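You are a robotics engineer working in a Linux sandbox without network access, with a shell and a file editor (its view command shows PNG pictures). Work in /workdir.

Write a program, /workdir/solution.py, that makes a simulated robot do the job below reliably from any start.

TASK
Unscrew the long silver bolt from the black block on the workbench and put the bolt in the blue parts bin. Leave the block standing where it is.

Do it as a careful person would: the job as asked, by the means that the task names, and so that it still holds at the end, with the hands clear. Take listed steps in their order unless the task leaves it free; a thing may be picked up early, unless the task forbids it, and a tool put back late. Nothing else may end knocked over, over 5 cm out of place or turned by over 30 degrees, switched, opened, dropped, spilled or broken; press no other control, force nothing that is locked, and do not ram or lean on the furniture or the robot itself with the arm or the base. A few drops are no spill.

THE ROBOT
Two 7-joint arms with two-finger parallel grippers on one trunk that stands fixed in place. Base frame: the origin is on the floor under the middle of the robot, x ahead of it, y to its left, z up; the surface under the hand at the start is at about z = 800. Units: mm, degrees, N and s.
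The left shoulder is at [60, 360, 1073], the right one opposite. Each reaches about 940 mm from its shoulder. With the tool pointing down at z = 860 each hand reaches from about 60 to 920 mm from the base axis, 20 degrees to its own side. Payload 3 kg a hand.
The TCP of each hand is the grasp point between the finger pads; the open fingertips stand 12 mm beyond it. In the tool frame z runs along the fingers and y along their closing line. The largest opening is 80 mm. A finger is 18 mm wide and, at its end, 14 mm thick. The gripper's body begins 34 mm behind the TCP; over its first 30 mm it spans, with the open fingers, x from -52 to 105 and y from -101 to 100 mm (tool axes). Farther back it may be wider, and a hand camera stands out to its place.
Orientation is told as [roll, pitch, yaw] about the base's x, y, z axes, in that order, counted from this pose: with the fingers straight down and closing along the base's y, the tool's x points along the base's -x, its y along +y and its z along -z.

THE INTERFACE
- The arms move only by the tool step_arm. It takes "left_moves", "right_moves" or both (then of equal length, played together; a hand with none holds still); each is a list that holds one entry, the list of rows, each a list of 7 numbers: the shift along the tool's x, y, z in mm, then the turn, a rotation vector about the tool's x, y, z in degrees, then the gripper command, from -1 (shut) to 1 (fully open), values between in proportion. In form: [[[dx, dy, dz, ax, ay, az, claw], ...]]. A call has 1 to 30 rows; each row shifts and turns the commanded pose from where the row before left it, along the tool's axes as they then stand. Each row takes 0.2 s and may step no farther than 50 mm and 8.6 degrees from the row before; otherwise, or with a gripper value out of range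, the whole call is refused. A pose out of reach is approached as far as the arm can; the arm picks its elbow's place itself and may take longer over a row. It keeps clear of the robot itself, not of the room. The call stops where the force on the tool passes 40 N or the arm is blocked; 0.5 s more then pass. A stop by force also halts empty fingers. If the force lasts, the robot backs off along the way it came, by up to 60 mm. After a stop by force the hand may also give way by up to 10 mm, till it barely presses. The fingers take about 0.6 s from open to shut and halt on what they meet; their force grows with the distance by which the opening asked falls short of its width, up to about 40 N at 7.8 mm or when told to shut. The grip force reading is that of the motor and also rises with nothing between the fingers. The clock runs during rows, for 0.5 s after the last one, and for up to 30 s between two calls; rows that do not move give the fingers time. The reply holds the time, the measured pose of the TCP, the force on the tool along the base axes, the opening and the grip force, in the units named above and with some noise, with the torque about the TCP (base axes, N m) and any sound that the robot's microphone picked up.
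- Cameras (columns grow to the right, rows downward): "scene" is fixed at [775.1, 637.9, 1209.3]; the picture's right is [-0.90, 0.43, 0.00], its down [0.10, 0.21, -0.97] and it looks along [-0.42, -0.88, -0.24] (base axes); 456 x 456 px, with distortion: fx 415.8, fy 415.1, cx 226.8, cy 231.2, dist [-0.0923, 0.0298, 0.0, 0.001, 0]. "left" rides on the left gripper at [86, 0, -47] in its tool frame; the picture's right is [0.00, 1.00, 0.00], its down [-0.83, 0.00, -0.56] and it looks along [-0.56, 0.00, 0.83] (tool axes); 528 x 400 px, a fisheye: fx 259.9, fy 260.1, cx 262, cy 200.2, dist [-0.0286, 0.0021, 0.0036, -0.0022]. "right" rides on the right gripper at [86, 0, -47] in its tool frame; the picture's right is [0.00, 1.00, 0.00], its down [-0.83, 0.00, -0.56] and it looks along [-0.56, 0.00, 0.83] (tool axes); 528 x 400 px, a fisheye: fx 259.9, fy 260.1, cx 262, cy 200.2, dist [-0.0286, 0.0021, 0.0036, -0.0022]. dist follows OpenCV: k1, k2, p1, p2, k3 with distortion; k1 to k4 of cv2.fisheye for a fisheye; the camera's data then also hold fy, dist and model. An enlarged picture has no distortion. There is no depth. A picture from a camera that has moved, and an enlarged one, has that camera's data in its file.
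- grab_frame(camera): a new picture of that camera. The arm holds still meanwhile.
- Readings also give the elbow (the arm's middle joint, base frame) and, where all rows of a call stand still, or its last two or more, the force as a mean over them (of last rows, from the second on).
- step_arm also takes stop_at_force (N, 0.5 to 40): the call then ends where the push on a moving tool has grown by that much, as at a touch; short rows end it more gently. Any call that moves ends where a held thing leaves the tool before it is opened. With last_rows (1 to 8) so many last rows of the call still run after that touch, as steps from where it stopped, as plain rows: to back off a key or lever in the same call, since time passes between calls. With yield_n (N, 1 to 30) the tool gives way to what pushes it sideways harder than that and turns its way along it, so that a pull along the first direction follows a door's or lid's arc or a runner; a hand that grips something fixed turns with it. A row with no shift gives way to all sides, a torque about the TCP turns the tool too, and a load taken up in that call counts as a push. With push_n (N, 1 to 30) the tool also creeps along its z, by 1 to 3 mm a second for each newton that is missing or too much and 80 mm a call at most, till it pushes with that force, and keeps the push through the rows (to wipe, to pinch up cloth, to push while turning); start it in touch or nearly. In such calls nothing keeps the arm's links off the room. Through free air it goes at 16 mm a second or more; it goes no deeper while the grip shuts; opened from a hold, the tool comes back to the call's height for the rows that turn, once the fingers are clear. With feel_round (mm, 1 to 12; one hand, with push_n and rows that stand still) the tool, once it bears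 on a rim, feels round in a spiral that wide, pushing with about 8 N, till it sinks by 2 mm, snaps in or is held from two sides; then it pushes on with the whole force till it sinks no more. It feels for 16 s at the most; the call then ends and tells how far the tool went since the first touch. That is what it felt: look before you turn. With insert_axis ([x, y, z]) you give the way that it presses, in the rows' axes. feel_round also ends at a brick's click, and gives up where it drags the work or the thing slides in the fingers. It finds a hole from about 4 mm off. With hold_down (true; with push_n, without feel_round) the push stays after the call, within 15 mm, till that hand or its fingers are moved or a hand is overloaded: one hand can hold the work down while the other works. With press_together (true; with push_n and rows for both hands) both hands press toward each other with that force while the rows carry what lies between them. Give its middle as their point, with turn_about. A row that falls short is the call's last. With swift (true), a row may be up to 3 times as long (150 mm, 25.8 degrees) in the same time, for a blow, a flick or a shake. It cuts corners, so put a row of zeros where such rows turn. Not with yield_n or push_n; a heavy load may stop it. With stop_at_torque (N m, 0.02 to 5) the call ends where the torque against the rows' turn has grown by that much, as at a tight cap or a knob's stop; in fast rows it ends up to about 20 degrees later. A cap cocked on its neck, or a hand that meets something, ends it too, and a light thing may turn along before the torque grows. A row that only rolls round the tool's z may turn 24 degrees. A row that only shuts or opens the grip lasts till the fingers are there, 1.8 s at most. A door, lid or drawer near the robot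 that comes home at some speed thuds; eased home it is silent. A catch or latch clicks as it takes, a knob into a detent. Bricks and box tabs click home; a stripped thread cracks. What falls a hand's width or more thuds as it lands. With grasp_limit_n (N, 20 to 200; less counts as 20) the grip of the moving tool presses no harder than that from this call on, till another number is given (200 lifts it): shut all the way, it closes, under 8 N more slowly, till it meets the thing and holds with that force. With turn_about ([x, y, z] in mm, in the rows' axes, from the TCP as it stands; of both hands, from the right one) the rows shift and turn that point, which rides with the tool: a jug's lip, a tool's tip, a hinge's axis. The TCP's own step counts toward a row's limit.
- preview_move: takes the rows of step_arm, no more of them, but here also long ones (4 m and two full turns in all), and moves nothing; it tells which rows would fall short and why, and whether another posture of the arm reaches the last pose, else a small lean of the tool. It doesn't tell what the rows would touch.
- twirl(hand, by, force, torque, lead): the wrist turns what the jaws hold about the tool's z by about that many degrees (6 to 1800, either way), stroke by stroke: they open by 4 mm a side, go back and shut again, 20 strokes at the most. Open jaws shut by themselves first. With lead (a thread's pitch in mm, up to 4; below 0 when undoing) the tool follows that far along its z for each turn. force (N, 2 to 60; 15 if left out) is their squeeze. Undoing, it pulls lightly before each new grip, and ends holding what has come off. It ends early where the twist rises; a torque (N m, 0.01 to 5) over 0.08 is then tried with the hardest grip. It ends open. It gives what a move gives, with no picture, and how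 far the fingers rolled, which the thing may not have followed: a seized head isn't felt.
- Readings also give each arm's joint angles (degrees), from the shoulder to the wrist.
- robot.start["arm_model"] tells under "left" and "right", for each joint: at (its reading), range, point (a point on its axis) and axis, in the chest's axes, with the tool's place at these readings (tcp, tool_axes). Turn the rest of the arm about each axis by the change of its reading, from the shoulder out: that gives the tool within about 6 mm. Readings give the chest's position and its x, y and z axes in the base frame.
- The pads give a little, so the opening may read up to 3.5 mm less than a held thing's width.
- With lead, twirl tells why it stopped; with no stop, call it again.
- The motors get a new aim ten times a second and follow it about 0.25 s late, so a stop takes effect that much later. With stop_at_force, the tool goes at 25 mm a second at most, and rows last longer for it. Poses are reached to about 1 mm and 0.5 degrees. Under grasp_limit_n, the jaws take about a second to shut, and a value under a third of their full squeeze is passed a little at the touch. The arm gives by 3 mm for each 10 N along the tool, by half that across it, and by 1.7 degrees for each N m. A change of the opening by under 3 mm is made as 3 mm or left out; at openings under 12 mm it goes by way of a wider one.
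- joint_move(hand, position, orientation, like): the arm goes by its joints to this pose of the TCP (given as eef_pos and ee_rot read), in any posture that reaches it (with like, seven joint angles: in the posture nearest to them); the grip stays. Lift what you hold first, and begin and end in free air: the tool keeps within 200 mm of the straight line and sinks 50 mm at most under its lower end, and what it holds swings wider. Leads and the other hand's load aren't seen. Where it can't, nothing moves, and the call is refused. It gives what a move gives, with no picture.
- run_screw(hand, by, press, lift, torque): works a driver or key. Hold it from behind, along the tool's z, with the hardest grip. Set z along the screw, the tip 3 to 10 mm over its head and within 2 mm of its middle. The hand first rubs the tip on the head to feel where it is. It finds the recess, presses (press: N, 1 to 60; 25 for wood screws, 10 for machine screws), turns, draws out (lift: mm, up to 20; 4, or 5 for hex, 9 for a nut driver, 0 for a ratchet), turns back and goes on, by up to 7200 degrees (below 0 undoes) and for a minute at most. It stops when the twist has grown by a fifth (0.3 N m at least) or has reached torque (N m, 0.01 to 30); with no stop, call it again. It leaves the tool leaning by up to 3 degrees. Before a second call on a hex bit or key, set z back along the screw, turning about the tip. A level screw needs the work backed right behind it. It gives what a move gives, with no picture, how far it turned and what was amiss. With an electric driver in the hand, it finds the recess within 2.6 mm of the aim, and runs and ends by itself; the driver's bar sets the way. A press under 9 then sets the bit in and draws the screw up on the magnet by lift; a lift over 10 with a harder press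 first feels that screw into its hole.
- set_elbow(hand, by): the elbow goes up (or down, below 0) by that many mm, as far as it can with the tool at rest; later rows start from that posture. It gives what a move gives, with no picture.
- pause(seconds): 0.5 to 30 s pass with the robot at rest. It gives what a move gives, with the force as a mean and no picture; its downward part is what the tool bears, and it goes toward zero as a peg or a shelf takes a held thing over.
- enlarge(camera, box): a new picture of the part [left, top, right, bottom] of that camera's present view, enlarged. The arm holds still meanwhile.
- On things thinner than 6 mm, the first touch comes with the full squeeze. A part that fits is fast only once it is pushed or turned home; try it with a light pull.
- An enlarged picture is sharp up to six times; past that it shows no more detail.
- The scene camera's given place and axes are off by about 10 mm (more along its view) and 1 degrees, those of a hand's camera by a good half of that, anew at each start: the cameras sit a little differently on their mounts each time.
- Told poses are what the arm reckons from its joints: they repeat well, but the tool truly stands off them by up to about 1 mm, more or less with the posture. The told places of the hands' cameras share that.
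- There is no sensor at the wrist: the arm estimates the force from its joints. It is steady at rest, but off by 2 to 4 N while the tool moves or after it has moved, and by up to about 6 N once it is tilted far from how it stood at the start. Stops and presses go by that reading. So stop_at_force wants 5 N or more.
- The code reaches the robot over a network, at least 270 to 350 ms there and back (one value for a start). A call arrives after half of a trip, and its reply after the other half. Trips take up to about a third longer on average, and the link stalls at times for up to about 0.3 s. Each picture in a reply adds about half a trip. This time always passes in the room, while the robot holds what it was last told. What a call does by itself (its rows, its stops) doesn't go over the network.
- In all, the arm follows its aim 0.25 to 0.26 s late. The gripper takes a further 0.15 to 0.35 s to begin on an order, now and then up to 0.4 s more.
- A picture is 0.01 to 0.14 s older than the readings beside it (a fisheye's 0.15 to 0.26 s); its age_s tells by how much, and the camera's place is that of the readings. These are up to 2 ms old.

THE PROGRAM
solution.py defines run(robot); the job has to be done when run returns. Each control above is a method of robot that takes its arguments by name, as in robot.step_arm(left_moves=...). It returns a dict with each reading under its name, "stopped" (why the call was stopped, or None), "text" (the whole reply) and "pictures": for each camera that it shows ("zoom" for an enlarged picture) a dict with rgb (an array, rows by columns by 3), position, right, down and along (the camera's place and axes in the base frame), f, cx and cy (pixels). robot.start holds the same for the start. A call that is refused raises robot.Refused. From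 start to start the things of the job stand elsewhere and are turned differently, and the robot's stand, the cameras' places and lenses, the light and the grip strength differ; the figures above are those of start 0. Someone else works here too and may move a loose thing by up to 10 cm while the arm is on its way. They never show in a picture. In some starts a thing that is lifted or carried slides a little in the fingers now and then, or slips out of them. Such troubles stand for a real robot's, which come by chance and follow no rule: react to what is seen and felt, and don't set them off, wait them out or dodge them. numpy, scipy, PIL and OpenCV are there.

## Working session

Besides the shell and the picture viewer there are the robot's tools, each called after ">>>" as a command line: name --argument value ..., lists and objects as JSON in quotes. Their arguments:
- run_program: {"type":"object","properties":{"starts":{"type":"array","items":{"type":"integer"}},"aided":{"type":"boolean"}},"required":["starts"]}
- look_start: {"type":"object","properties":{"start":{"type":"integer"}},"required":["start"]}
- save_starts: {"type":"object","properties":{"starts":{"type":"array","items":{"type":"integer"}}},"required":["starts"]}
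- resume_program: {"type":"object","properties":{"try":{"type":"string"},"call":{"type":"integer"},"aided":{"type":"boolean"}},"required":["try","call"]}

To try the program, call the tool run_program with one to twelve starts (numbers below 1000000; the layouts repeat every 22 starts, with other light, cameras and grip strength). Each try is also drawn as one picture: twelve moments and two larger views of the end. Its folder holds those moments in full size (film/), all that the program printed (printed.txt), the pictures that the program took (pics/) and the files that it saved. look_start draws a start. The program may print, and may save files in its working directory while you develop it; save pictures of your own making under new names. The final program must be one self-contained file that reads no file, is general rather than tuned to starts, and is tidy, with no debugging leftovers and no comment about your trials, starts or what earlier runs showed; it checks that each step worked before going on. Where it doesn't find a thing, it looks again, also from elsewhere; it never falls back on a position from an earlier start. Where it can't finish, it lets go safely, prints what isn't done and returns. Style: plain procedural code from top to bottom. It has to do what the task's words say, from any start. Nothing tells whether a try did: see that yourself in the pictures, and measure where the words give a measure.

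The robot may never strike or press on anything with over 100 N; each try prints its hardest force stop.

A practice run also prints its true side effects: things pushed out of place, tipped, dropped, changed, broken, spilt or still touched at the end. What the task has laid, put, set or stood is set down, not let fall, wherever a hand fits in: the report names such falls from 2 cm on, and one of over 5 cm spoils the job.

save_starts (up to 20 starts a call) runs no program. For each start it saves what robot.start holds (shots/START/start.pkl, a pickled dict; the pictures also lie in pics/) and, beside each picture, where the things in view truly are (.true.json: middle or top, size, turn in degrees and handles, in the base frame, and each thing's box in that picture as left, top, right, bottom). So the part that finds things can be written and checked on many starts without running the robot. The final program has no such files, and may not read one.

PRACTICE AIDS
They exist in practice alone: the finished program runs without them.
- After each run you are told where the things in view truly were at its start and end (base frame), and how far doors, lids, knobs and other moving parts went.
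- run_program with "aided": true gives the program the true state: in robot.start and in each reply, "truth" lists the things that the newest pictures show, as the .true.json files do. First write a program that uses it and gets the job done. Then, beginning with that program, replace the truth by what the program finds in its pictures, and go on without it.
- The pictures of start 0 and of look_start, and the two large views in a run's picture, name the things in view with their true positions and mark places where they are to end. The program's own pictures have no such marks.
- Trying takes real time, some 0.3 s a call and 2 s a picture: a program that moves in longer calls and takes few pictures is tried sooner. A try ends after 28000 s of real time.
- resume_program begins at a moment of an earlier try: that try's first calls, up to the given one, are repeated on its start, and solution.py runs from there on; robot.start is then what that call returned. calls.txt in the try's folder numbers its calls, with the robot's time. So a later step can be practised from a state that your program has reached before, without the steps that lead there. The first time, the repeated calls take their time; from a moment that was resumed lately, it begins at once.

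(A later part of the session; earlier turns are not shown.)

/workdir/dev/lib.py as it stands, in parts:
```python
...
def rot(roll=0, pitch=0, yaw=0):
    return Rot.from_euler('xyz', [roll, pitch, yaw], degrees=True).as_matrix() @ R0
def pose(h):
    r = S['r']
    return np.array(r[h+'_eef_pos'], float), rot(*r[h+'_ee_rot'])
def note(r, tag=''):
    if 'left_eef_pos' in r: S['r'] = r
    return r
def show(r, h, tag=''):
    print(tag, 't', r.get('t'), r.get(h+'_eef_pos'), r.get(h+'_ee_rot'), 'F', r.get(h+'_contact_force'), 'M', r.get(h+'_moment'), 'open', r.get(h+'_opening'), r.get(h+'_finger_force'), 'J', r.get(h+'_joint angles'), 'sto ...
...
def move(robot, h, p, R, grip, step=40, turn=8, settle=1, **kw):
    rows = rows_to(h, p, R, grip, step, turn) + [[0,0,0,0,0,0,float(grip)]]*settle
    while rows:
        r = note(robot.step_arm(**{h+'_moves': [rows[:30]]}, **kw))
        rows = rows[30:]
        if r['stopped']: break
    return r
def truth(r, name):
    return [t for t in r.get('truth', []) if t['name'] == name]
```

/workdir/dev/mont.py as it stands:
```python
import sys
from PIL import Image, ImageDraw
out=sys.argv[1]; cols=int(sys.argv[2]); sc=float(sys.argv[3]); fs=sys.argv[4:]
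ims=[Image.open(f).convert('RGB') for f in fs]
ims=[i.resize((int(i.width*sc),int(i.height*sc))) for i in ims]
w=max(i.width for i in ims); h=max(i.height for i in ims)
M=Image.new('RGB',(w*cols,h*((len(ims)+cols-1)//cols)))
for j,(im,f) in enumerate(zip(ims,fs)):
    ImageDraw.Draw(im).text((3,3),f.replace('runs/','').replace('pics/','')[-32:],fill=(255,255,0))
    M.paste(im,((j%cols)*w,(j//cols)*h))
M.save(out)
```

View /workdir/pics/a.png

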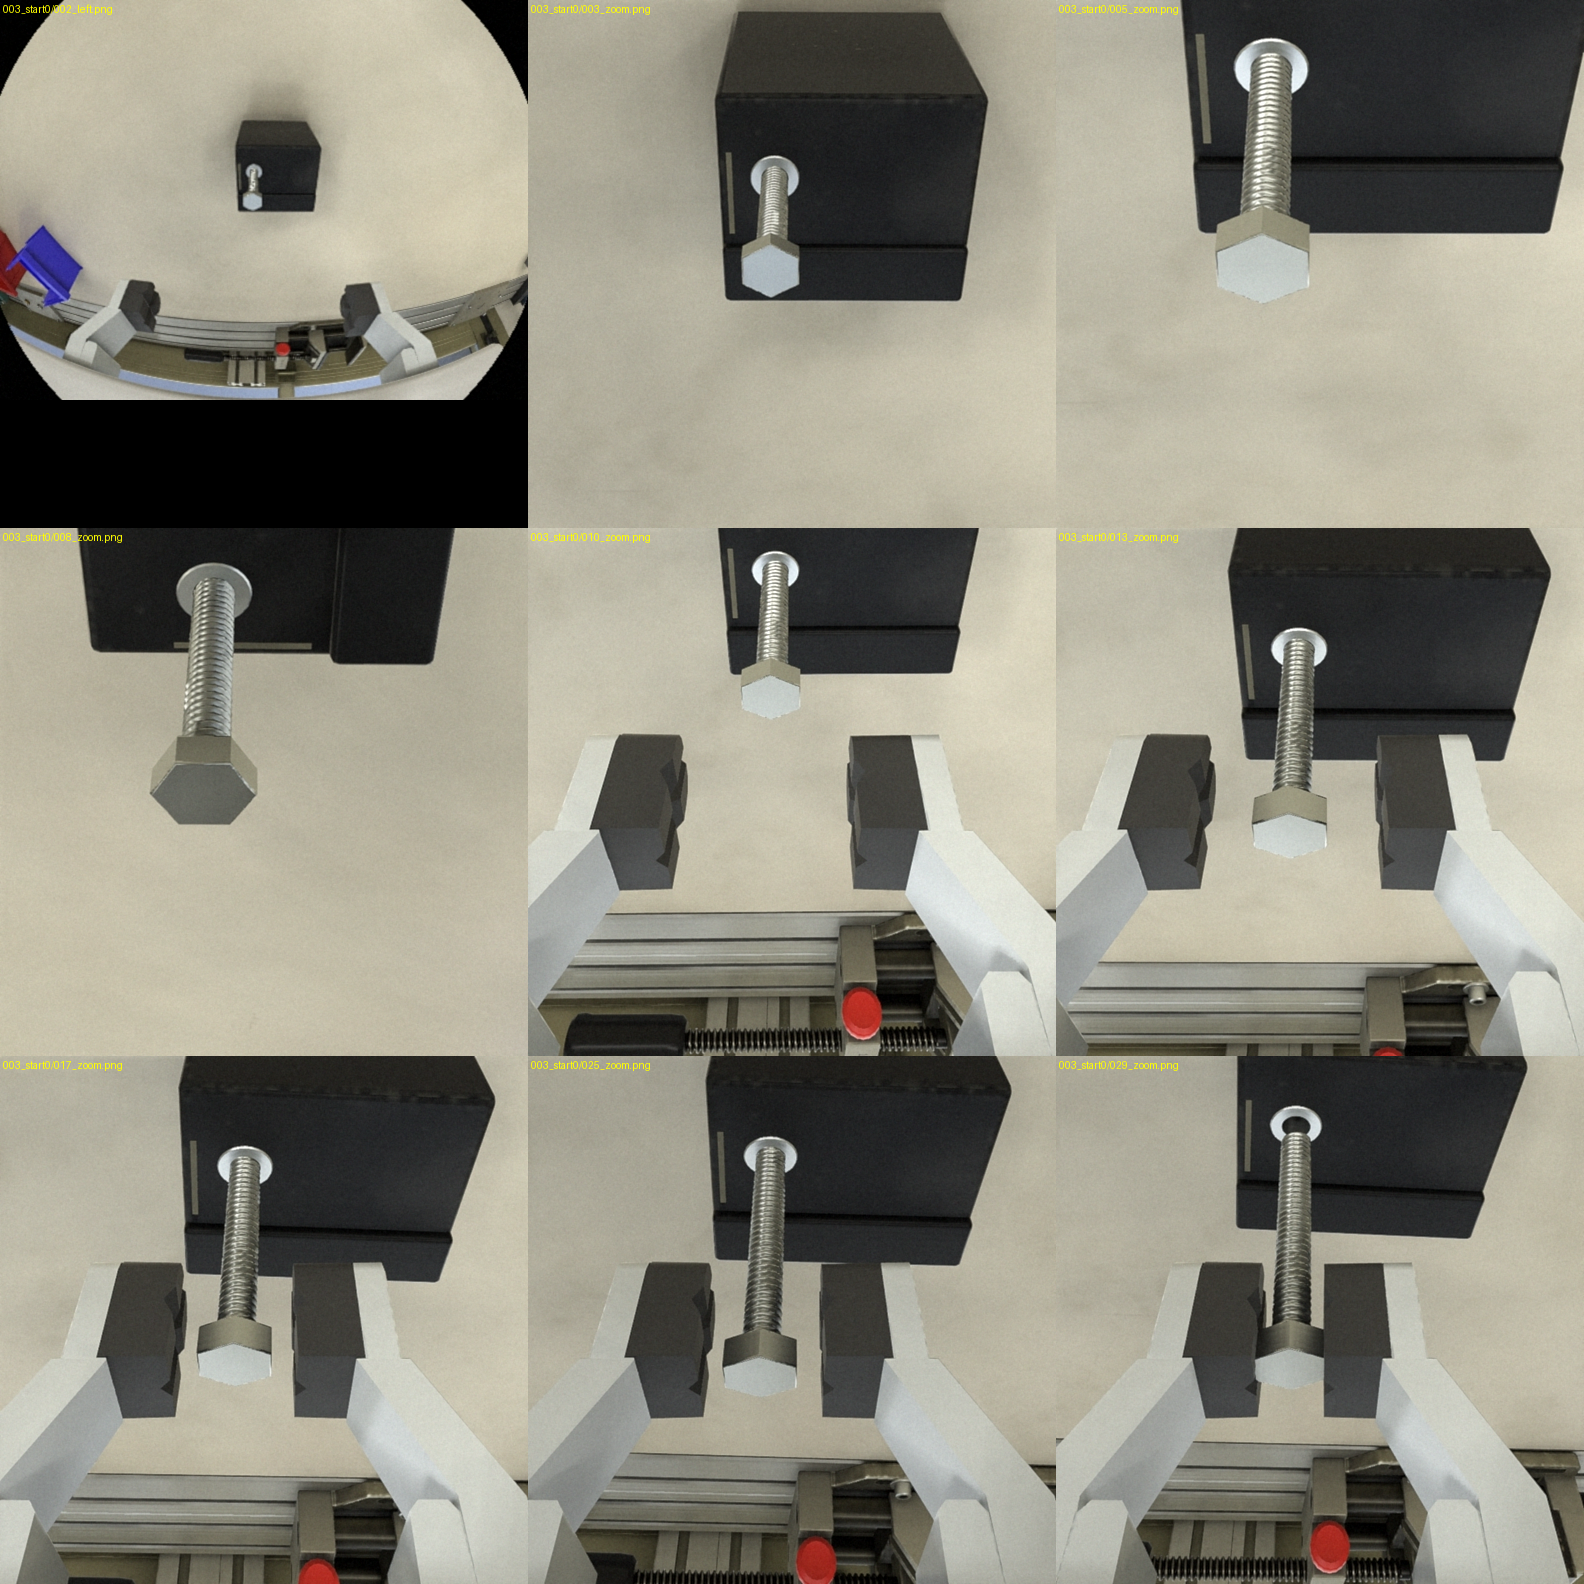

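```bash
cd /workdir; cat > dev/e2.py <<'E'
def zoom_at(robot, h, p, half):
    pos, R = pose(h)
    c = R.T @ (np.array(p) - pos) - [86, 0, -47]
    v = np.array([c[1], c @ [-0.8263, 0, -0.5632], c @ [-0.5632, 0, 0.8263]])
    k = robot.start['pictures'][h]
    th = np.arctan2(np.hypot(v[0], v[1]), v[2])
    u = np.array([k['cx'], k['cy']]) + k['f']*th*v[:2]/np.hypot(v[0], v[1])
    u = np.clip(u, half, [528-half, 400-half])
    return robot.enlarge(camera=h, box=[int(u[0]-half), int(u[1]-half), int(u[0]+half), int(u[1]+half)])
def tr(r):
    print('   TRUE', [(t['name'], t['centre'], t['yaw'], t['tilt']) for t in r['truth'] if t['name'] in ('long bolt','test block','parts bin')])
def run(robot):
    note(robot.start)
    tr(robot.start)
    b = np.array(truth(robot.start, 'long bolt')[0]['centre'])
    h = 'right'
    r = move(robot, 'left', [380, 400, 1150], rot(), 1); show(r,'left','park')
    r = move(robot, h, [380, -150, 1150], rot(), 1); show(r,h,'survey')
    robot.grab_frame(camera='left'); r = robot.grab_frame(camera=h); tr(r)
    top = np.array([b[0], b[1], 904.0])
    r = move(robot, h, top+[86,0,90], rot(), 1); show(r,h,'above')
    r = robot.grab_frame(camera=h); tr(r)
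    b = np.array(truth(r, 'long bolt')[0]['centre']); top = np.array([b[0], b[1], 904.0])
    zoom_at(robot, h, top, 80)
    for yaw in (0, 60, 120, -60, 0):
        r = move(robot, h, top+[0,0,40], rot(yaw=yaw), -1); show(r,h,'above'); print(r.get(h+" joints allow a turn about the tool's z of"))
        r = zoom_at(robot, h, top-[0,0,15], 60); tr(r)
    b = np.array(truth(r, 'long bolt')[0]['centre']); top = np.array([b[0], b[1], 904.0])
    r = move(robot, h, top+[0,0,22], rot(), -1); show(r,h,'above')
    r = move(robot, h, top+[0,0,2], rot(), -1, step=1, stop_at_force=5); show(r,h,'touch')
    r = move(robot, h, top+[0,0,22], rot(), -1); show(r,h,'above')
    r = move(robot, h, top+[0,0,22], rot(), -0.3, settle=3); show(r,h,'above')
    r = move(robot, h, top+[0,0,-2], rot(), -0.3, stop_at_force=8); show(r,h,'at')
    for k in range(4):
        r = note(robot.twirl(hand=h, by=-1800, lead=-1.27)); show(r,h,'twirl'); print(r.get('fingers rolled'), r.get('strokes'))
        st = r['stopped']
        r = robot.enlarge(camera=h, box=[170,200,350,380]); tr(r)
        if st: break
    p, R = pose(h)
    r = move(robot, h, [p[0], p[1], 960], rot(), -1); show(r,h,'lifted')
    r = robot.grab_frame(camera=h); tr(r)
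    bins = sorted(truth(r, 'parts bin'), key=lambda t: -t['centre'][1])
    c = np.array(bins[0]['centre'])
    r = move(robot, h, [c[0], c[1], 960], rot(), -1); show(r,h,'over bin')
    r = robot.grab_frame(camera=h); tr(r)
    bins = sorted(truth(r, 'parts bin'), key=lambda t: -t['centre'][1])
    c = np.array(bins[0]['centre'])
    r = move(robot, h, [c[0], c[1], 960], rot(), -1); show(r,h,'over bin')
    r = move(robot, h, [c[0], c[1], 870], rot(), -1, stop_at_force=8); show(r,h,'in bin')
    r = robot.grab_frame(camera=h); tr(r)
    r = move(robot, h, [c[0], c[1], 843], rot(), -1, step=1, stop_at_force=5); show(r,h,'touch')
    r = robot.grab_frame(camera=h); tr(r)
    p, R = pose(h)
    r = move(robot, h, p, R, -0.5, settle=5); show(r,h,'open')
    r = robot.grab_frame(camera=h); tr(r)
    r = move(robot, h, [c[0], c[1], 960], rot(), -0.5); show(r,h,'up')
    r = robot.grab_frame(camera=h); tr(r)
    r = move(robot, h, [c[0]+60, c[1], 1000], rot(), 1); show(r,h,'up')
    r = robot.grab_frame(camera=h); tr(r)
    zoom_at(robot, h, c, 110)
E
cat dev/lib.py dev/e2.py > solution.py
```

```text
(no output)
```

>>> run_program --starts '[0,3,10,17]' --aided true

```text
start 0: the program ran to its end; ended at 354 s after 56 calls; force stops 0; side effects: none; picture: runs/004_start0/film.png
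truly, at the start (base frame, mm): long bolt middle [463.0, 82.0, 880.0], turned -90.0 degrees; parts bin middle [654.0, -297.0, 838.0], turned 27.0 degrees; test block middle [470.0, 100.0, 834.0], turned -90.0 degrees; dowel pin middle [522.0, -479.0, 831.0], turned -90.0 degrees; dowel pin middle [522.0, -507.0, 831.0], turned -90.0 degrees; dowel pin middle [522.0, -535.0, 831.0], turned -90.0 degrees; vise release button middle [816.0, 127.0, 848.0], slid to -0.0 (shut 0.0, open 6.0); pin rack middle [522.0, -535.0, 811.0], turned -90.0 degrees; parts bin middle [664.0, -490.0, 838.0], turned -90.0 degrees; medium bolt middle [652.0, -477.0, 807.0], turned -8.0 degrees; short bolt middle [671.0, -480.0, 814.0], turned -139.0 degrees; vise jaw middle [864.0, 196.0, 833.0], slid to 61.6 (shut 0.0, open 97.0)
truly, at the end (base frame, mm): long bolt middle [379.0, -81.0, 804.0], turned 32.0 degrees; parts bin middle [654.0, -297.0, 838.0], turned 27.0 degrees; test block middle [468.0, 95.0, 834.0], turned -80.0 degrees; dowel pin middle [522.0, -479.0, 831.0], turned -90.0 degrees; dowel pin middle [522.0, -507.0, 831.0], turned -90.0 degrees; dowel pin middle [522.0, -535.0, 831.0], turned -90.0 degrees; pin rack middle [522.0, -535.0, 811.0], turned -90.0 degrees
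truly, parts that move: vise release button slides from 0 (shut) to 6 (open) mm: -0 at the start, -0 to -0 on the way, -0 at the end; vise jaw slides from 0 (shut) to 97 (open) mm: 61.6 at the start, 61.6 to 61.6 on the way, 61.6 at the end; vise handle turns from 0 (shut) to 360 (open) degrees: 0 at the start, 0 to 0 on the way, 0 at the end
 [0.8, -0.3, -60.8] F [-0.7, -0.5, 0.3] M [-0.03, -0.1, -0.09] open 10.0 38.6 J [-20.5, 87.9, 96.8, 110.9, -86.4, 95.5, -208.6] stop None
   TRUE [('long bolt', [463.0, 78.0, 906.0], 29.0, 1), ('parts bin', [654.0, -297.0, 838.0], 27.0, 0), ('test block', [468.0, 95.0, 834.0], -80.0, 0)]
over bin t 272.4 [463.0, 76.0, 931.5] [0.7, -0.2, -60.3] F [-0.9, -0.3, 1.0] M [-0.03, 0.09, 0.05] open 10.0 38.4 J [-20.0, 93.0, 99.6, 111.1, -90.1, 99.9, -208.9] stop None
   TRUE [('long bolt', [463.0, 77.0, 906.0], 30.0, 1), ('parts bin', [654.0, -297.0, 838.0], 27.0, 0), ('test block', [468.0, 95.0, 834.0], -80.0, 0)]
over bin t 274.1 [463.1, 76.0, 931.6] [0.7, -0.2, -60.3] F [-1.0, -0.2, 1.0] M [-0.04, 0.07, 0.06] open 10.0 38.2 J [-20.0, 93.0, 99.6, 111.1, -90.1, 99.9, -208.9] stop None
in bin t 275.2 [463.1, 76.0, 931.6] [0.7, -0.2, -60.3] F [-0.9, -0.2, 1.0] M [-0.01, 0.08, 0.06] open 10.0 38.7 J [-20.0, 93.0, 99.6, 111.1, -90.1, 99.9, -208.9] stop None
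   TRUE [('long bolt', [463.0, 77.0, 906.0], 30.0, 1), ('parts bin', [654.0, -297.0, 838.0], 27.0, 0), ('test block', [468.0, 95.0, 834.0], -80.0, 0)]
touch t 345.0 [405.0, -121.3, 891.7] [2.4, -7.7, -61.3] F [1.1, 0.5, 0.2] M [-0.12, 0.17, 0.06] open 0.0 30.8 J [-55.6, 87.5, 94.8, 146.1, -90.4, 96.3, -208.5] stop stopped in row 10 (right hand): the held thing left the tool; the commanded pose is now the measured one
   TRUE [('long bolt', [379.0, -81.0, 804.0], 32.0, 87), ('parts bin', [654.0, -297.0, 838.0], 27.0, 0), ('test block', [468.0, 95.0, 834.0], -80.0, 0)]
open t 348.6 [405.2, -122.9, 890.6] [2.3, -7.7, -61.4] F [-1.0, 0.6, 0.4] M [-0.12, 0.11, 0.09] open 20.0 0.1 J [-55.8, 87.6, 94.6, 146.2, -90.5, 96.2, -208.7] stop None
   TRUE [('long bolt', [379.0, -81.0, 804.0], 32.0, 87), ('parts bin', [654.0, -297.0, 838.0], 27.0, 0), ('test block', [468.0, 95.0, 834.0], -80.0, 0)]
up t 350.2 [407.1, -123.6, 890.8] [2.4, -7.6, -61.9] F [0.5, 0.6, 1.2] M [-0.06, 0.13, 0.05] open 20.0 0.0 J [-55.4, 93.0, 95.3, 146.0, -93.1, 101.1, -208.6] stop None
   TRUE [('long bolt', [379.0, -81.0, 804.0], 32.0, 87), ('parts bin', [654.0, -297.0, 838.0], 27.0, 0), ('test block', [468.0, 95.0, 834.0], -80.0, 0)]
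up t 352.4 [408.5, -124.8, 890.8] [2.3, -7.7, -61.8] F [0.3, -0.3, 1.2] M [-0.1, 0.14, -0.02] open 80.0 0.1 J [-55.6, 92.9, 95.3, 145.9, -93.0, 101.0, -208.9] stop None
   TRUE [('long bolt', [379.0, -81.0, 804.0], 32.0, 87), ('parts bin', [654.0, -297.0, 838.0], 27.0, 0), ('test block', [468.0, 95.0, 834.0], -80.0, 0)]

start 3: the program ran to its end; ended at 112 s after 48 calls; force stops 0; side effects: none; picture: runs/004_start3/film.png
truly, at the start (base frame, mm): long bolt middle [463.0, 82.0, 880.0], turned -90.0 degrees; parts bin middle [379.0, -33.0, 838.0], turned 24.0 degrees; test block middle [470.0, 100.0, 834.0], turned -90.0 degrees; vise release button middle [816.0, 127.0, 848.0], slid to -0.0 (shut 0.0, open 6.0); vise handle middle [864.0, 14.0, 847.0], turned to 0.0 degrees (shut 0.0, open 360.0); vise jaw middle [864.0, 196.0, 833.0], slid to 61.6 (shut 0.0, open 97.0)
truly, at the end (base frame, mm): long bolt middle [463.0, 82.0, 880.0], turned -90.0 degrees; parts bin middle [329.0, -85.0, 838.0], turned 27.0 degrees; test block middle [470.0, 100.0, 834.0], turned -90.0 degrees
truly, parts that move: vise release button slides from 0 (shut) to 6 (open) mm: -0 at the start, -0 to -0 on the way, -0 at the end; vise handle turns from 0 (shut) to 360 (open) degrees: 0 at the start, 0 to 0 on the way, 0 at the end; vise jaw slides from 0 (shut) to 97 (open) mm: 61.6 at the start, 61.6 to 61.6 on the way, 61.6 at the end
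.0, -85.0, 838.0], 27.0, 0), ('test block', [470.0, 100.0, 834.0], -90.0, 0)]
lifted t 48.1 [462.3, 81.5, 943.9] [0.3, 0.1, -60.4] F [-0.9, -1.4, 1.4] M [0.11, -0.25, 0.13] open 0.0 17.4 J [-18.2, 95.0, 102.4, 109.7, -90.9, 103.1, -208.8] stop None
   TRUE [('long bolt', [463.0, 82.0, 880.0], -90.0, 0), ('parts bin', [329.0, -85.0, 838.0], 27.0, 0), ('test block', [470.0, 100.0, 834.0], -90.0, 0)]
over bin t 49.9 [462.3, 81.5, 943.9] [0.3, 0.1, -60.4] F [-1.0, -1.4, 1.2] M [0.11, -0.26, 0.14] open 0.0 17.5 J [-18.2, 95.0, 102.4, 109.7, -90.9, 103.1, -208.8] stop None
   TRUE [('long bolt', [463.0, 82.0, 880.0], -90.0, 0), ('parts bin', [329.0, -85.0, 838.0], 27.0, 0), ('test block', [470.0, 100.0, 834.0], -90.0, 0)]
over bin t 51.6 [462.3, 81.5, 943.9] [0.3, 0.1, -60.4] F [-0.8, -1.3, 1.5] M [0.1, -0.24, 0.14] open 0.0 17.3 J [-18.2, 95.0, 102.4, 109.7, -90.9, 103.1, -208.8] stop None
in bin t 52.6 [462.3, 81.5, 943.9] [0.4, 0.1, -60.4] F [-0.9, -1.3, 1.3] M [0.11, -0.25, 0.15] open 0.0 17.3 J [-18.2, 95.0, 102.4, 109.7, -90.9, 103.1, -208.8] stop None
   TRUE [('long bolt', [463.0, 82.0, 880.0], -90.0, 0), ('parts bin', [329.0, -85.0, 838.0], 27.0, 0), ('test block', [470.0, 100.0, 834.0], -90.0, 0)]
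touch t 104.1 [267.2, -1.2, 870.4] [1.0, -6.5, -36.7] F [-2.7, -1.5, 1.3] M [0.07, -0.36, 0.07] open 0.0 17.5 J [-31.2, 70.6, 89.6, 146.4, -83.5, 78.9, -208.7] stop None
   TRUE [('long bolt', [463.0, 82.0, 880.0], -90.0, 0), ('parts bin', [329.0, -85.0, 838.0], 27.0, 0), ('test block', [470.0, 100.0, 834.0], -90.0, 0)]
open t 107.2 [267.2, -1.2, 870.4] [1.0, -6.5, -36.7] F [-2.7, -1.6, 1.4] M [0.08, -0.36, 0.07] open 19.9 0.0 J [-31.2, 70.6, 89.6, 146.4, -83.6, 78.9, -208.7] stop None
   TRUE [('long bolt', [463.0, 82.0, 880.0], -90.0, 0), ('parts bin', [329.0, -85.0, 838.0], 27.0, 0), ('test block', [470.0, 100.0, 834.0], -90.0, 0)]
up t 108.8 [268.9, -1.6, 870.6] [1.0, -6.5, -36.7] F [-2.2, -2.7, 1.8] M [0.2, -0.24, 0.06] open 19.9 0.1 J [-31.4, 75.4, 90.1, 146.3, -85.8, 83.1, -208.6] stop None
   TRUE [('long bolt', [463.0, 82.0, 880.0], -90.0, 0), ('parts bin', [329.0, -85.0, 838.0], 27.0, 0), ('test block', [470.0, 100.0, 834.0], -90.0, 0)]
up t 110.8 [269.0, -2.1, 871.9] [1.1, -6.2, -36.3] F [-3.6, -1.4, 1.0] M [0.04, -0.33, 0.0] open 80.0 0.1 J [-31.7, 85.4, 91.4, 146.4, -90.3, 91.8, -208.9] stop None
   TRUE [('long bolt', [463.0, 82.0, 880.0], -90.0, 0), ('parts bin', [329.0, -85.0, 838.0], 27.0, 0), ('test block', [470.0, 100.0, 834.0], -90.0, 0)]

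start 10: the program ran to its end; ended at 91 s after 45 calls; force stops 0; side effects: bin blue is still touched; picture: runs/004_start10/film.png
truly, at the start (base frame, mm): long bolt middle [513.0, 132.0, 880.0], turned -90.0 degrees; parts bin middle [430.0, -12.0, 838.0], turned -68.0 degrees; test block middle [520.0, 150.0, 834.0], turned -90.0 degrees; dowel pin middle [572.0, -429.0, 831.0], turned -90.0 degrees; parts bin middle [714.0, -440.0, 838.0], turned -90.0 degrees; short bolt middle [721.0, -430.0, 814.0], turned -139.0 degrees; dowel pin middle [572.0, -457.0, 831.0], turned -90.0 degrees; medium bolt middle [702.0, -427.0, 807.0], turned -8.0 degrees; vise release button middle [866.0, 177.0, 848.0], slid to -0.0 (shut 0.0, open 6.0); medium bolt middle [732.0, -435.0, 807.0], turned -124.0 degrees; short bolt middle [743.0, -447.0, 807.0], turned 131.0 degrees; dowel pin middle [572.0, -485.0, 831.0], turned -90.0 degrees; medium bolt middle [741.0, -463.0, 810.0], turned 48.0 degrees; medium bolt middle [764.0, -453.0, 807.0], turned -179.0 degrees; pin rack middle [572.0, -485.0, 811.0], turned -90.0 degrees; vise jaw middle [914.0, 246.0, 833.0], slid to 61.6 (shut 0.0, open 97.0)
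truly, at the end (base frame, mm): long bolt middle [513.0, 132.0, 880.0], turned -90.0 degrees; parts bin middle [399.0, -35.0, 838.0], turned -66.0 degrees; test block middle [520.0, 150.0, 834.0], turned -90.0 degrees; vise release button middle [866.0, 177.0, 848.0], slid to -0.0 (shut 0.0, open 6.0)
truly, parts that move: vise release button slides from 0 (shut) to 6 (open) mm: -0 at the start, -0 to -0 on the way, -0 at the end; vise jaw slides from 0 (shut) to 97 (open) mm: 61.6 at the start, 61.6 to 61.6 on the way, 61.6 at the end; vise handle turns from 0 (shut) to 360 (open) degrees: 0 at the start, 0 to 0 on the way, 0 at the end
0.21, -0.19, -0.07] open 0.0 0.0 J [-8.4, 89.7, 99.2, 92.7, -89.1, 99.1, -208.9] stop None
   TRUE [('long bolt', [513.0, 132.0, 880.0], -90.0, 0), ('parts bin', [430.0, -12.0, 838.0], -68.0, 0), ('test block', [520.0, 150.0, 834.0], -90.0, 0)]
over bin t 47.9 [511.8, 131.5, 943.4] [-0.1, 0.1, -66.7] F [-1.5, -2.8, 1.8] M [0.23, -0.19, -0.07] open 0.0 0.0 J [-8.4, 89.7, 99.2, 92.7, -89.1, 99.1, -208.9] stop None
   TRUE [('long bolt', [513.0, 132.0, 880.0], -90.0, 0), ('parts bin', [430.0, -12.0, 838.0], -68.0, 0), ('test block', [520.0, 150.0, 834.0], -90.0, 0)]
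over bin t 49.4 [511.8, 131.5, 943.4] [-0.1, 0.1, -66.7] F [-1.4, -2.4, 1.8] M [0.19, -0.18, -0.07] open 0.0 0.1 J [-8.4, 89.7, 99.2, 92.7, -89.1, 99.1, -208.9] stop None
in bin t 50.5 [511.8, 131.5, 943.4] [-0.1, 0.1, -66.7] F [-1.4, -2.8, 2.0] M [0.22, -0.19, -0.07] open 0.0 0.1 J [-8.4, 89.7, 99.2, 92.7, -89.1, 99.1, -208.9] stop None
   TRUE [('long bolt', [513.0, 132.0, 880.0], -90.0, 0), ('parts bin', [430.0, -12.0, 838.0], -68.0, 0), ('test block', [520.0, 150.0, 834.0], -90.0, 0)]
touch t 83.4 [452.4, 44.8, 888.1] [1.5, -1.7, -59.0] F [-1.1, -0.4, 2.9] M [0.04, -0.02, -0.05] open 0.0 0.0 J [-26.6, 85.2, 90.8, 118.5, -87.5, 89.2, -209.1] stop stopped in row 12 (right hand): the force on the tool changed by as much as was asked; the commanded pose now lies on the row's line, as far along as the tool got
   TRUE [('long bolt', [513.0, 132.0, 880.0], -90.0, 0), ('parts bin', [431.0, -14.0, 838.0], -68.0, 0), ('test block', [520.0, 150.0, 834.0], -90.0, 0)]
open t 86.1 [452.8, 44.3, 888.2] [1.4, -1.6, -59.0] F [0.3, -0.4, 4.9] M [0.11, 0.18, -0.12] open 20.0 0.1 J [-26.7, 85.2, 90.8, 118.5, -87.4, 89.1, -209.2] stop None
   TRUE [('long bolt', [513.0, 132.0, 880.0], -90.0, 0), ('parts bin', [424.0, -19.0, 838.0], -68.0, 0), ('test block', [520.0, 150.0, 834.0], -90.0, 0)]
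up t 87.7 [452.8, 44.3, 888.2] [1.4, -1.6, -59.0] F [0.3, -0.3, 4.9] M [0.1, 0.2, -0.12] open 20.0 0.0 J [-26.7, 85.2, 90.8, 118.5, -87.4, 89.1, -209.2] stop None
   TRUE [('long bolt', [513.0, 132.0, 880.0], -90.0, 0), ('parts bin', [424.0, -19.0, 838.0], -68.0, 0), ('test block', [520.0, 150.0, 834.0], -90.0, 0)]
up t 89.9 [452.7, 44.2, 889.0] [1.3, -1.8, -59.1] F [1.2, -1.9, 7.1] M [0.16, 0.24, 0.0] open 79.9 0.1 J [-26.6, 85.9, 91.2, 118.5, -87.8, 90.1, -209.0] stop None
   TRUE [('long bolt', [513.0, 132.0, 880.0], -90.0, 0), ('parts bin', [399.0, -35.0, 838.0], -66.0, 0), ('test block', [520.0, 150.0, 834.0], -90.0, 0)]

start 17: the program ran to its end; ended at 357 s after 58 calls; force stops 0; side effects: none; picture: runs/004_start17/film.png
truly, at the start (base frame, mm): long bolt middle [463.0, 132.0, 880.0], turned -90.0 degrees; parts bin middle [827.0, -79.0, 838.0], turned -7.0 degrees; dowel pin middle [522.0, -429.0, 831.0], turned -90.0 degrees; dowel pin middle [522.0, -457.0, 831.0], turned -90.0 degrees; test block middle [470.0, 150.0, 834.0], turned -90.0 degrees; vise release button middle [816.0, 177.0, 848.0], slid to -0.0 (shut 0.0, open 6.0); dowel pin middle [522.0, -485.0, 831.0], turned -90.0 degrees; vise jaw middle [864.0, 246.0, 833.0], slid to 61.6 (shut 0.0, open 97.0); parts bin middle [664.0, -440.0, 838.0], turned -90.0 degrees; pin rack middle [522.0, -485.0, 811.0], turned -90.0 degrees
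truly, at the end (base frame, mm): long bolt middle [580.0, -151.0, 804.0], turned 7.0 degrees; parts bin middle [827.0, -79.0, 838.0], turned -7.0 degrees; dowel pin middle [522.0, -429.0, 831.0], turned -90.0 degrees; parts bin middle [664.0, -440.0, 838.0], turned -90.0 degrees; dowel pin middle [522.0, -457.0, 831.0], turned -90.0 degrees; dowel pin middle [522.0, -485.0, 831.0], turned -90.0 degrees; pin rack middle [522.0, -485.0, 811.0], turned -90.0 degrees; test block middle [471.0, 145.0, 834.0], turned -78.0 degrees; vise handle middle [864.0, 64.0, 847.0], turned to 0.0 degrees (shut 0.0, open 360.0); parts bin middle [664.0, -560.0, 838.0], turned -90.0 degrees; vise release button middle [816.0, 177.0, 848.0], slid to -0.0 (shut 0.0, open 6.0); hex nut middle [870.0, -522.0, 816.0], turned -90.0 degrees
truly, parts that move: vise release button slides from 0 (shut) to 6 (open) mm: -0 at the start, -0 to -0 on the way, -0 at the end; vise jaw slides from 0 (shut) to 97 (open) mm: 61.6 at the start, 61.6 to 61.6 on the way, 61.6 at the end; vise handle turns from 0 (shut) to 360 (open) degrees: 0 at the start, 0 to 0 on the way, 0 at the end
27.0 J [-12.0, 91.2, 98.8, 102.2, -89.2, 98.2, -208.6] stop None
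   TRUE [('long bolt', [466.0, 126.0, 908.0], 29.0, 1), ('parts bin', [827.0, -79.0, 838.0], -7.0, 0), ('test block', [471.0, 145.0, 834.0], -78.0, 0)]
over bin t 269.4 [467.0, 124.0, 933.6] [0.2, 0.7, -61.2] F [0.5, -0.9, -0.2] M [-0.01, 0.19, -0.09] open 10.1 27.0 J [-12.0, 91.2, 98.9, 102.2, -89.2, 98.2, -208.6] stop None
in bin t 270.5 [467.0, 124.0, 933.6] [0.2, 0.7, -61.2] F [0.6, -0.8, -0.3] M [0.01, 0.2, -0.09] open 10.1 27.1 J [-12.0, 91.2, 98.9, 102.2, -89.2, 98.2, -208.6] stop None
   TRUE [('long bolt', [466.0, 126.0, 908.0], 29.0, 1), ('parts bin', [827.0, -79.0, 838.0], -7.0, 0), ('test block', [471.0, 145.0, 834.0], -78.0, 0)]
touch t 349.5 [584.5, -184.1, 869.8] [0.5, -2.2, -86.0] F [-0.2, -0.6, 0.9] M [0.05, 0.21, -0.02] open 0.0 20.1 J [-54.7, 85.8, 89.0, 120.0, -88.4, 88.7, -208.7] stop stopped in row 16 (right hand): the held thing left the tool; the commanded pose is now the measured one
   TRUE [('long bolt', [580.0, -151.0, 804.0], 7.0, 87), ('parts bin', [827.0, -79.0, 838.0], -7.0, 0), ('parts bin', [664.0, -440.0, 838.0], -90.0, 0), ('test block', [471.0, 145.0, 834.0], -78.0, 0), ('parts bin', [664.0, -560.0, 838.0], -90.0, 0)]
open t 352.3 [584.5, -184.1, 870.0] [0.5, -2.1, -86.0] F [-0.5, -0.8, 0.9] M [0.06, 0.17, -0.06] open 20.2 0.0 J [-54.8, 85.9, 89.0, 120.0, -88.3, 88.7, -208.8] stop None
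   TRUE [('long bolt', [580.0, -151.0, 804.0], 7.0, 87), ('parts bin', [827.0, -79.0, 838.0], -7.0, 0), ('parts bin', [664.0, -440.0, 838.0], -90.0, 0), ('test block', [471.0, 145.0, 834.0], -78.0, 0), ('parts bin', [664.0, -560.0, 838.0], -90.0, 0)]
up t 353.9 [584.5, -184.0, 870.0] [0.5, -2.1, -86.0] F [-0.5, -0.7, 1.0] M [0.06, 0.18, -0.06] open 20.2 0.1 J [-54.8, 85.9, 89.0, 120.0, -88.3, 88.7, -208.8] stop None
   TRUE [('long bolt', [580.0, -151.0, 804.0], 7.0, 87), ('parts bin', [827.0, -79.0, 838.0], -7.0, 0), ('parts bin', [664.0, -440.0, 838.0], -90.0, 0), ('test block', [471.0, 145.0, 834.0], -78.0, 0), ('parts bin', [664.0, -560.0, 838.0], -90.0, 0)]
up t 355.9 [584.5, -184.0, 870.0] [0.5, -2.1, -86.0] F [-0.5, -0.9, 1.0] M [0.07, 0.19, -0.06] open 79.9 0.1 J [-54.8, 85.9, 89.0, 120.0, -88.3, 88.7, -208.8] stop None
   TRUE [('long bolt', [580.0, -151.0, 804.0], 7.0, 87), ('parts bin', [827.0, -79.0, 838.0], -7.0, 0), ('parts bin', [664.0, -440.0, 838.0], -90.0, 0), ('test block', [471.0, 145.0, 834.0], -78.0, 0), ('parts bin', [664.0, -560.0, 838.0], -90.0, 0)]
```

```bash
cd /workdir/runs; grep -v TRUE 004_start0/printed.txt | head -26 | sed 's/ F \[.*open/ open/' | cut -c1-260; echo; grep -v TRUE 004_start3/printed.txt | sed -n '14,21p' | sed 's/ F \[.*open/ open/' | cut -c1-260; grep TRUE 004_start3/printed.txt | cut -c1-150| uniq -c
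```

```text
park t 2.5 [380.0, 400.6, 1150.1] [0.0, -0.1, 0.0] open 80.0 0.1 J [6.7, -44.6, -10.7, 145.9, -7.6, 78.1, 0.5] stop None
survey t 4.6 [379.4, -149.2, 1149.4] [-0.1, 0.0, 0.0] open 80.0 0.1 J [8.2, -34.4, 20.7, 137.9, 11.9, 75.1, 22.4] stop None
above t 8.8 [548.8, 81.6, 993.9] [0.0, 0.0, 0.0] open 80.0 0.0 J [15.2, 26.4, 31.2, 97.9, -15.4, 60.0, 51.5] stop None
above t 11.6 [463.1, 81.6, 944.6] [0.0, -0.2, -0.1] open 0.0 19.4 J [16.6, 20.0, 32.7, 115.3, -14.5, 48.4, 57.4] stop None
[70.0, -290.0]
above t 14.8 [462.9, 82.6, 944.4] [0.2, 0.0, 60.3] open 0.0 20.0 J [6.7, 23.2, 43.5, 114.8, -20.5, 49.9, 1.0] stop None
[130.0, -230.0]
above t 18.1 [462.8, 81.9, 944.3] [0.0, 0.2, 119.7] open 0.0 19.9 J [-1.3, 27.0, 52.5, 114.4, -27.5, 51.8, -53.8] stop None
[190.0, -170.0]
above t 24.4 [463.2, 81.8, 944.1] [0.1, 0.1, -59.8] open 0.0 19.7 J [25.6, 18.5, 23.1, 115.5, -9.6, 47.7, 113.9] stop None
[10.0, -350.0]
above t 27.7 [463.3, 80.9, 944.4] [-0.2, 0.0, 0.0] open 0.0 19.6 J [15.8, 20.3, 33.5, 115.2, -14.9, 48.8, 57.6] stop None
[70.0, -290.0]
above t 29.6 [462.6, 82.6, 925.9] [0.1, -0.1, 0.0] open 0.0 19.5 J [16.6, 22.2, 32.6, 115.8, -16.3, 46.3, 58.6] stop None
touch t 33.1 [462.4, 82.4, 916.6] [0.1, 0.0, -0.1] open 0.0 19.6 J [17.0, 23.0, 32.1, 116.0, -16.9, 45.4, 59.1] stop stopped in row 12 (right hand): the force on the tool changed by as much as was asked; the commanded pose now lies on the row's line, as far al
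above t 34.4 [463.2, 82.0, 926.0] [0.1, -0.1, -0.1] open 0.0 19.9 J [16.6, 22.1, 32.5, 115.8, -16.1, 46.3, 58.5] stop None
above t 36.0 [463.1, 82.0, 925.9] [0.1, -0.1, -0.1] open 28.0 0.1 J [16.6, 22.1, 32.5, 115.8, -16.1, 46.3, 58.5] stop None
at t 38.1 [462.8, 82.2, 901.6] [-0.2, 0.2, 0.3] open 28.0 0.1 J [17.8, 24.7, 31.1, 115.9, -18.1, 44.3, 59.4] stop None
twirl t 104.2 [464.4, 79.8, 905.8] [0.0, -0.2, -88.4] open 18.4 0.2 J [-9.6, 40.6, 62.5, 113.6, -45.1, 54.8, -195.5] stop None
-990.0 6
twirl t 177.0 [462.5, 78.8, 910.2] [0.3, -0.1, -86.8] open 18.4 0.0 J [-7.4, 36.4, 59.3, 114.8, -40.5, 52.2, -199.5] stop None
-900.0 6
twirl t 250.4 [464.0, 76.9, 914.1] [0.9, 0.1, -85.6] open 18.0 0.0 J [-7.0, 34.4, 58.3, 115.5, -39.0, 51.0, -201.6] stop None
-900.0 6
twirl t 268.3 [462.8, 77.3, 920.0] [1.0, -0.2, -85.5] open 10.0 20.6 J [-7.2, 33.8, 58.8, 115.4, -38.4, 51.7, -201.9] stop it has come off its thread and is still held
-180.0 2

above t 29.6 [462.3, 81.6, 943.9] [0.4, 0.1, -60.4] open 0.0 21.3 J [-17.7, 97.4, 103.8, 109.7, -92.7, 105.1, -208.9] stop None
touch t 39.1 [462.2, 81.5, 943.9] [0.3, 0.1, -60.4] open 0.0 21.6 J [-18.2, 95.0, 102.4, 109.7, -90.9, 103.1, -208.8] stop None
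above t 40.3 [462.3, 81.5, 943.9] [0.4, 0.1, -60.4] open 0.0 21.2 J [-18.2, 95.0, 102.4, 109.7, -90.9, 103.1, -208.8] stop None
above t 41.9 [462.3, 81.5, 943.9] [0.3, 0.1, -60.4] open 27.9 0.0 J [-18.2, 95.0, 102.4, 109.7, -90.9, 103.1, -208.8] stop None
at t 43.1 [462.3, 81.5, 943.9] [0.3, 0.1, -60.4] open 27.9 0.0 J [-18.2, 95.0, 102.4, 109.7, -90.9, 103.1, -208.8] stop None
twirl t 46.4 [462.3, 81.5, 943.9] [0.3, 0.1, -60.4] open 0.0 17.5 J [-18.2, 95.0, 102.4, 109.7, -90.9, 103.1, -208.8] stop the jaws are shut, and hold nothing
0.0 0
lifted t 48.1 [462.3, 81.5, 943.9] [0.3, 0.1, -60.4] open 0.0 17.4 J [-18.2, 95.0, 102.4, 109.7, -90.9, 103.1, -208.8] stop None
      6    TRUE [('long bolt', [463.0, 82.0, 880.0], -90.0, 0), ('parts bin', [379.0, -33.0, 838.0], 24.0, 0), ('test block', [470.0, 100.0, 834.0], -90.0, 0)
     10    TRUE [('long bolt', [463.0, 82.0, 880.0], -90.0, 0), ('parts bin', [329.0, -85.0, 838.0], 27.0, 0), ('test block', [470.0, 100.0, 834.0], -90.0, 0)
```

```bash
cd /workdir; ls runs/004_start10/pics | grep png | tr '\n' ' '; P=runs/004_start10/pics; Q=runs/004_start17/pics; python3 dev/mont.py pics/a.png 4 0.8 $(ls $P/*.png | sed -n '4,11p') $(ls $Q/*.png | sed -n '4,11p'); grep TRUE runs/004_start0/printed.txt | sed -n '8,14p' | cut -c1-160
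```

```text
000_left.png 000_right.png 000_scene.png 003_left.png 005_right.png 007_right.png 008_zoom.png 011_zoom.png 013_zoom.png 016_zoom.png 019_zoom.png 021_zoom.png 031_zoom.png 034_right.png 036_right.png 040_right.png 050_right.png 053_right.png 055_right.png 057_right.png 058_zoom.png    TRUE [('long bolt', [463.0, 82.0, 880.0], -90.0, 0), ('parts bin', [654.0, -297.0, 838.0], 27.0, 0), ('test block', [470.0, 100.0, 834.0], -90.0, 0)]
   TRUE [('long bolt', [464.0, 80.0, 883.0], -179.0, 0), ('parts bin', [654.0, -297.0, 838.0], 27.0, 0), ('test block', [470.0, 98.0, 834.0], -84.0, 0)]
   TRUE [('long bolt', [463.0, 78.0, 886.0], 3.0, 0), ('parts bin', [654.0, -297.0, 838.0], 27.0, 0), ('test block', [468.0, 96.0, 834.0], -82.0, 0)]
   TRUE [('long bolt', [464.0, 76.0, 890.0], -176.0, 0), ('parts bin', [654.0, -297.0, 838.0], 27.0, 0), ('test block', [468.0, 95.0, 834.0], -80.0, 0)]
   TRUE [('long bolt', [463.0, 77.0, 895.0], 4.0, 1), ('parts bin', [654.0, -297.0, 838.0], 27.0, 0), ('test block', [468.0, 95.0, 834.0], -80.0, 0)]
   TRUE [('long bolt', [463.0, 78.0, 906.0], 29.0, 1), ('parts bin', [654.0, -297.0, 838.0], 27.0, 0), ('test block', [468.0, 95.0, 834.0], -80.0, 0)]
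   TRUE [('long bolt', [463.0, 77.0, 906.0], 30.0, 1), ('parts bin', [654.0, -297.0, 838.0], 27.0, 0), ('test block', [468.0, 95.0, 834.0], -80.0, 0)]
```

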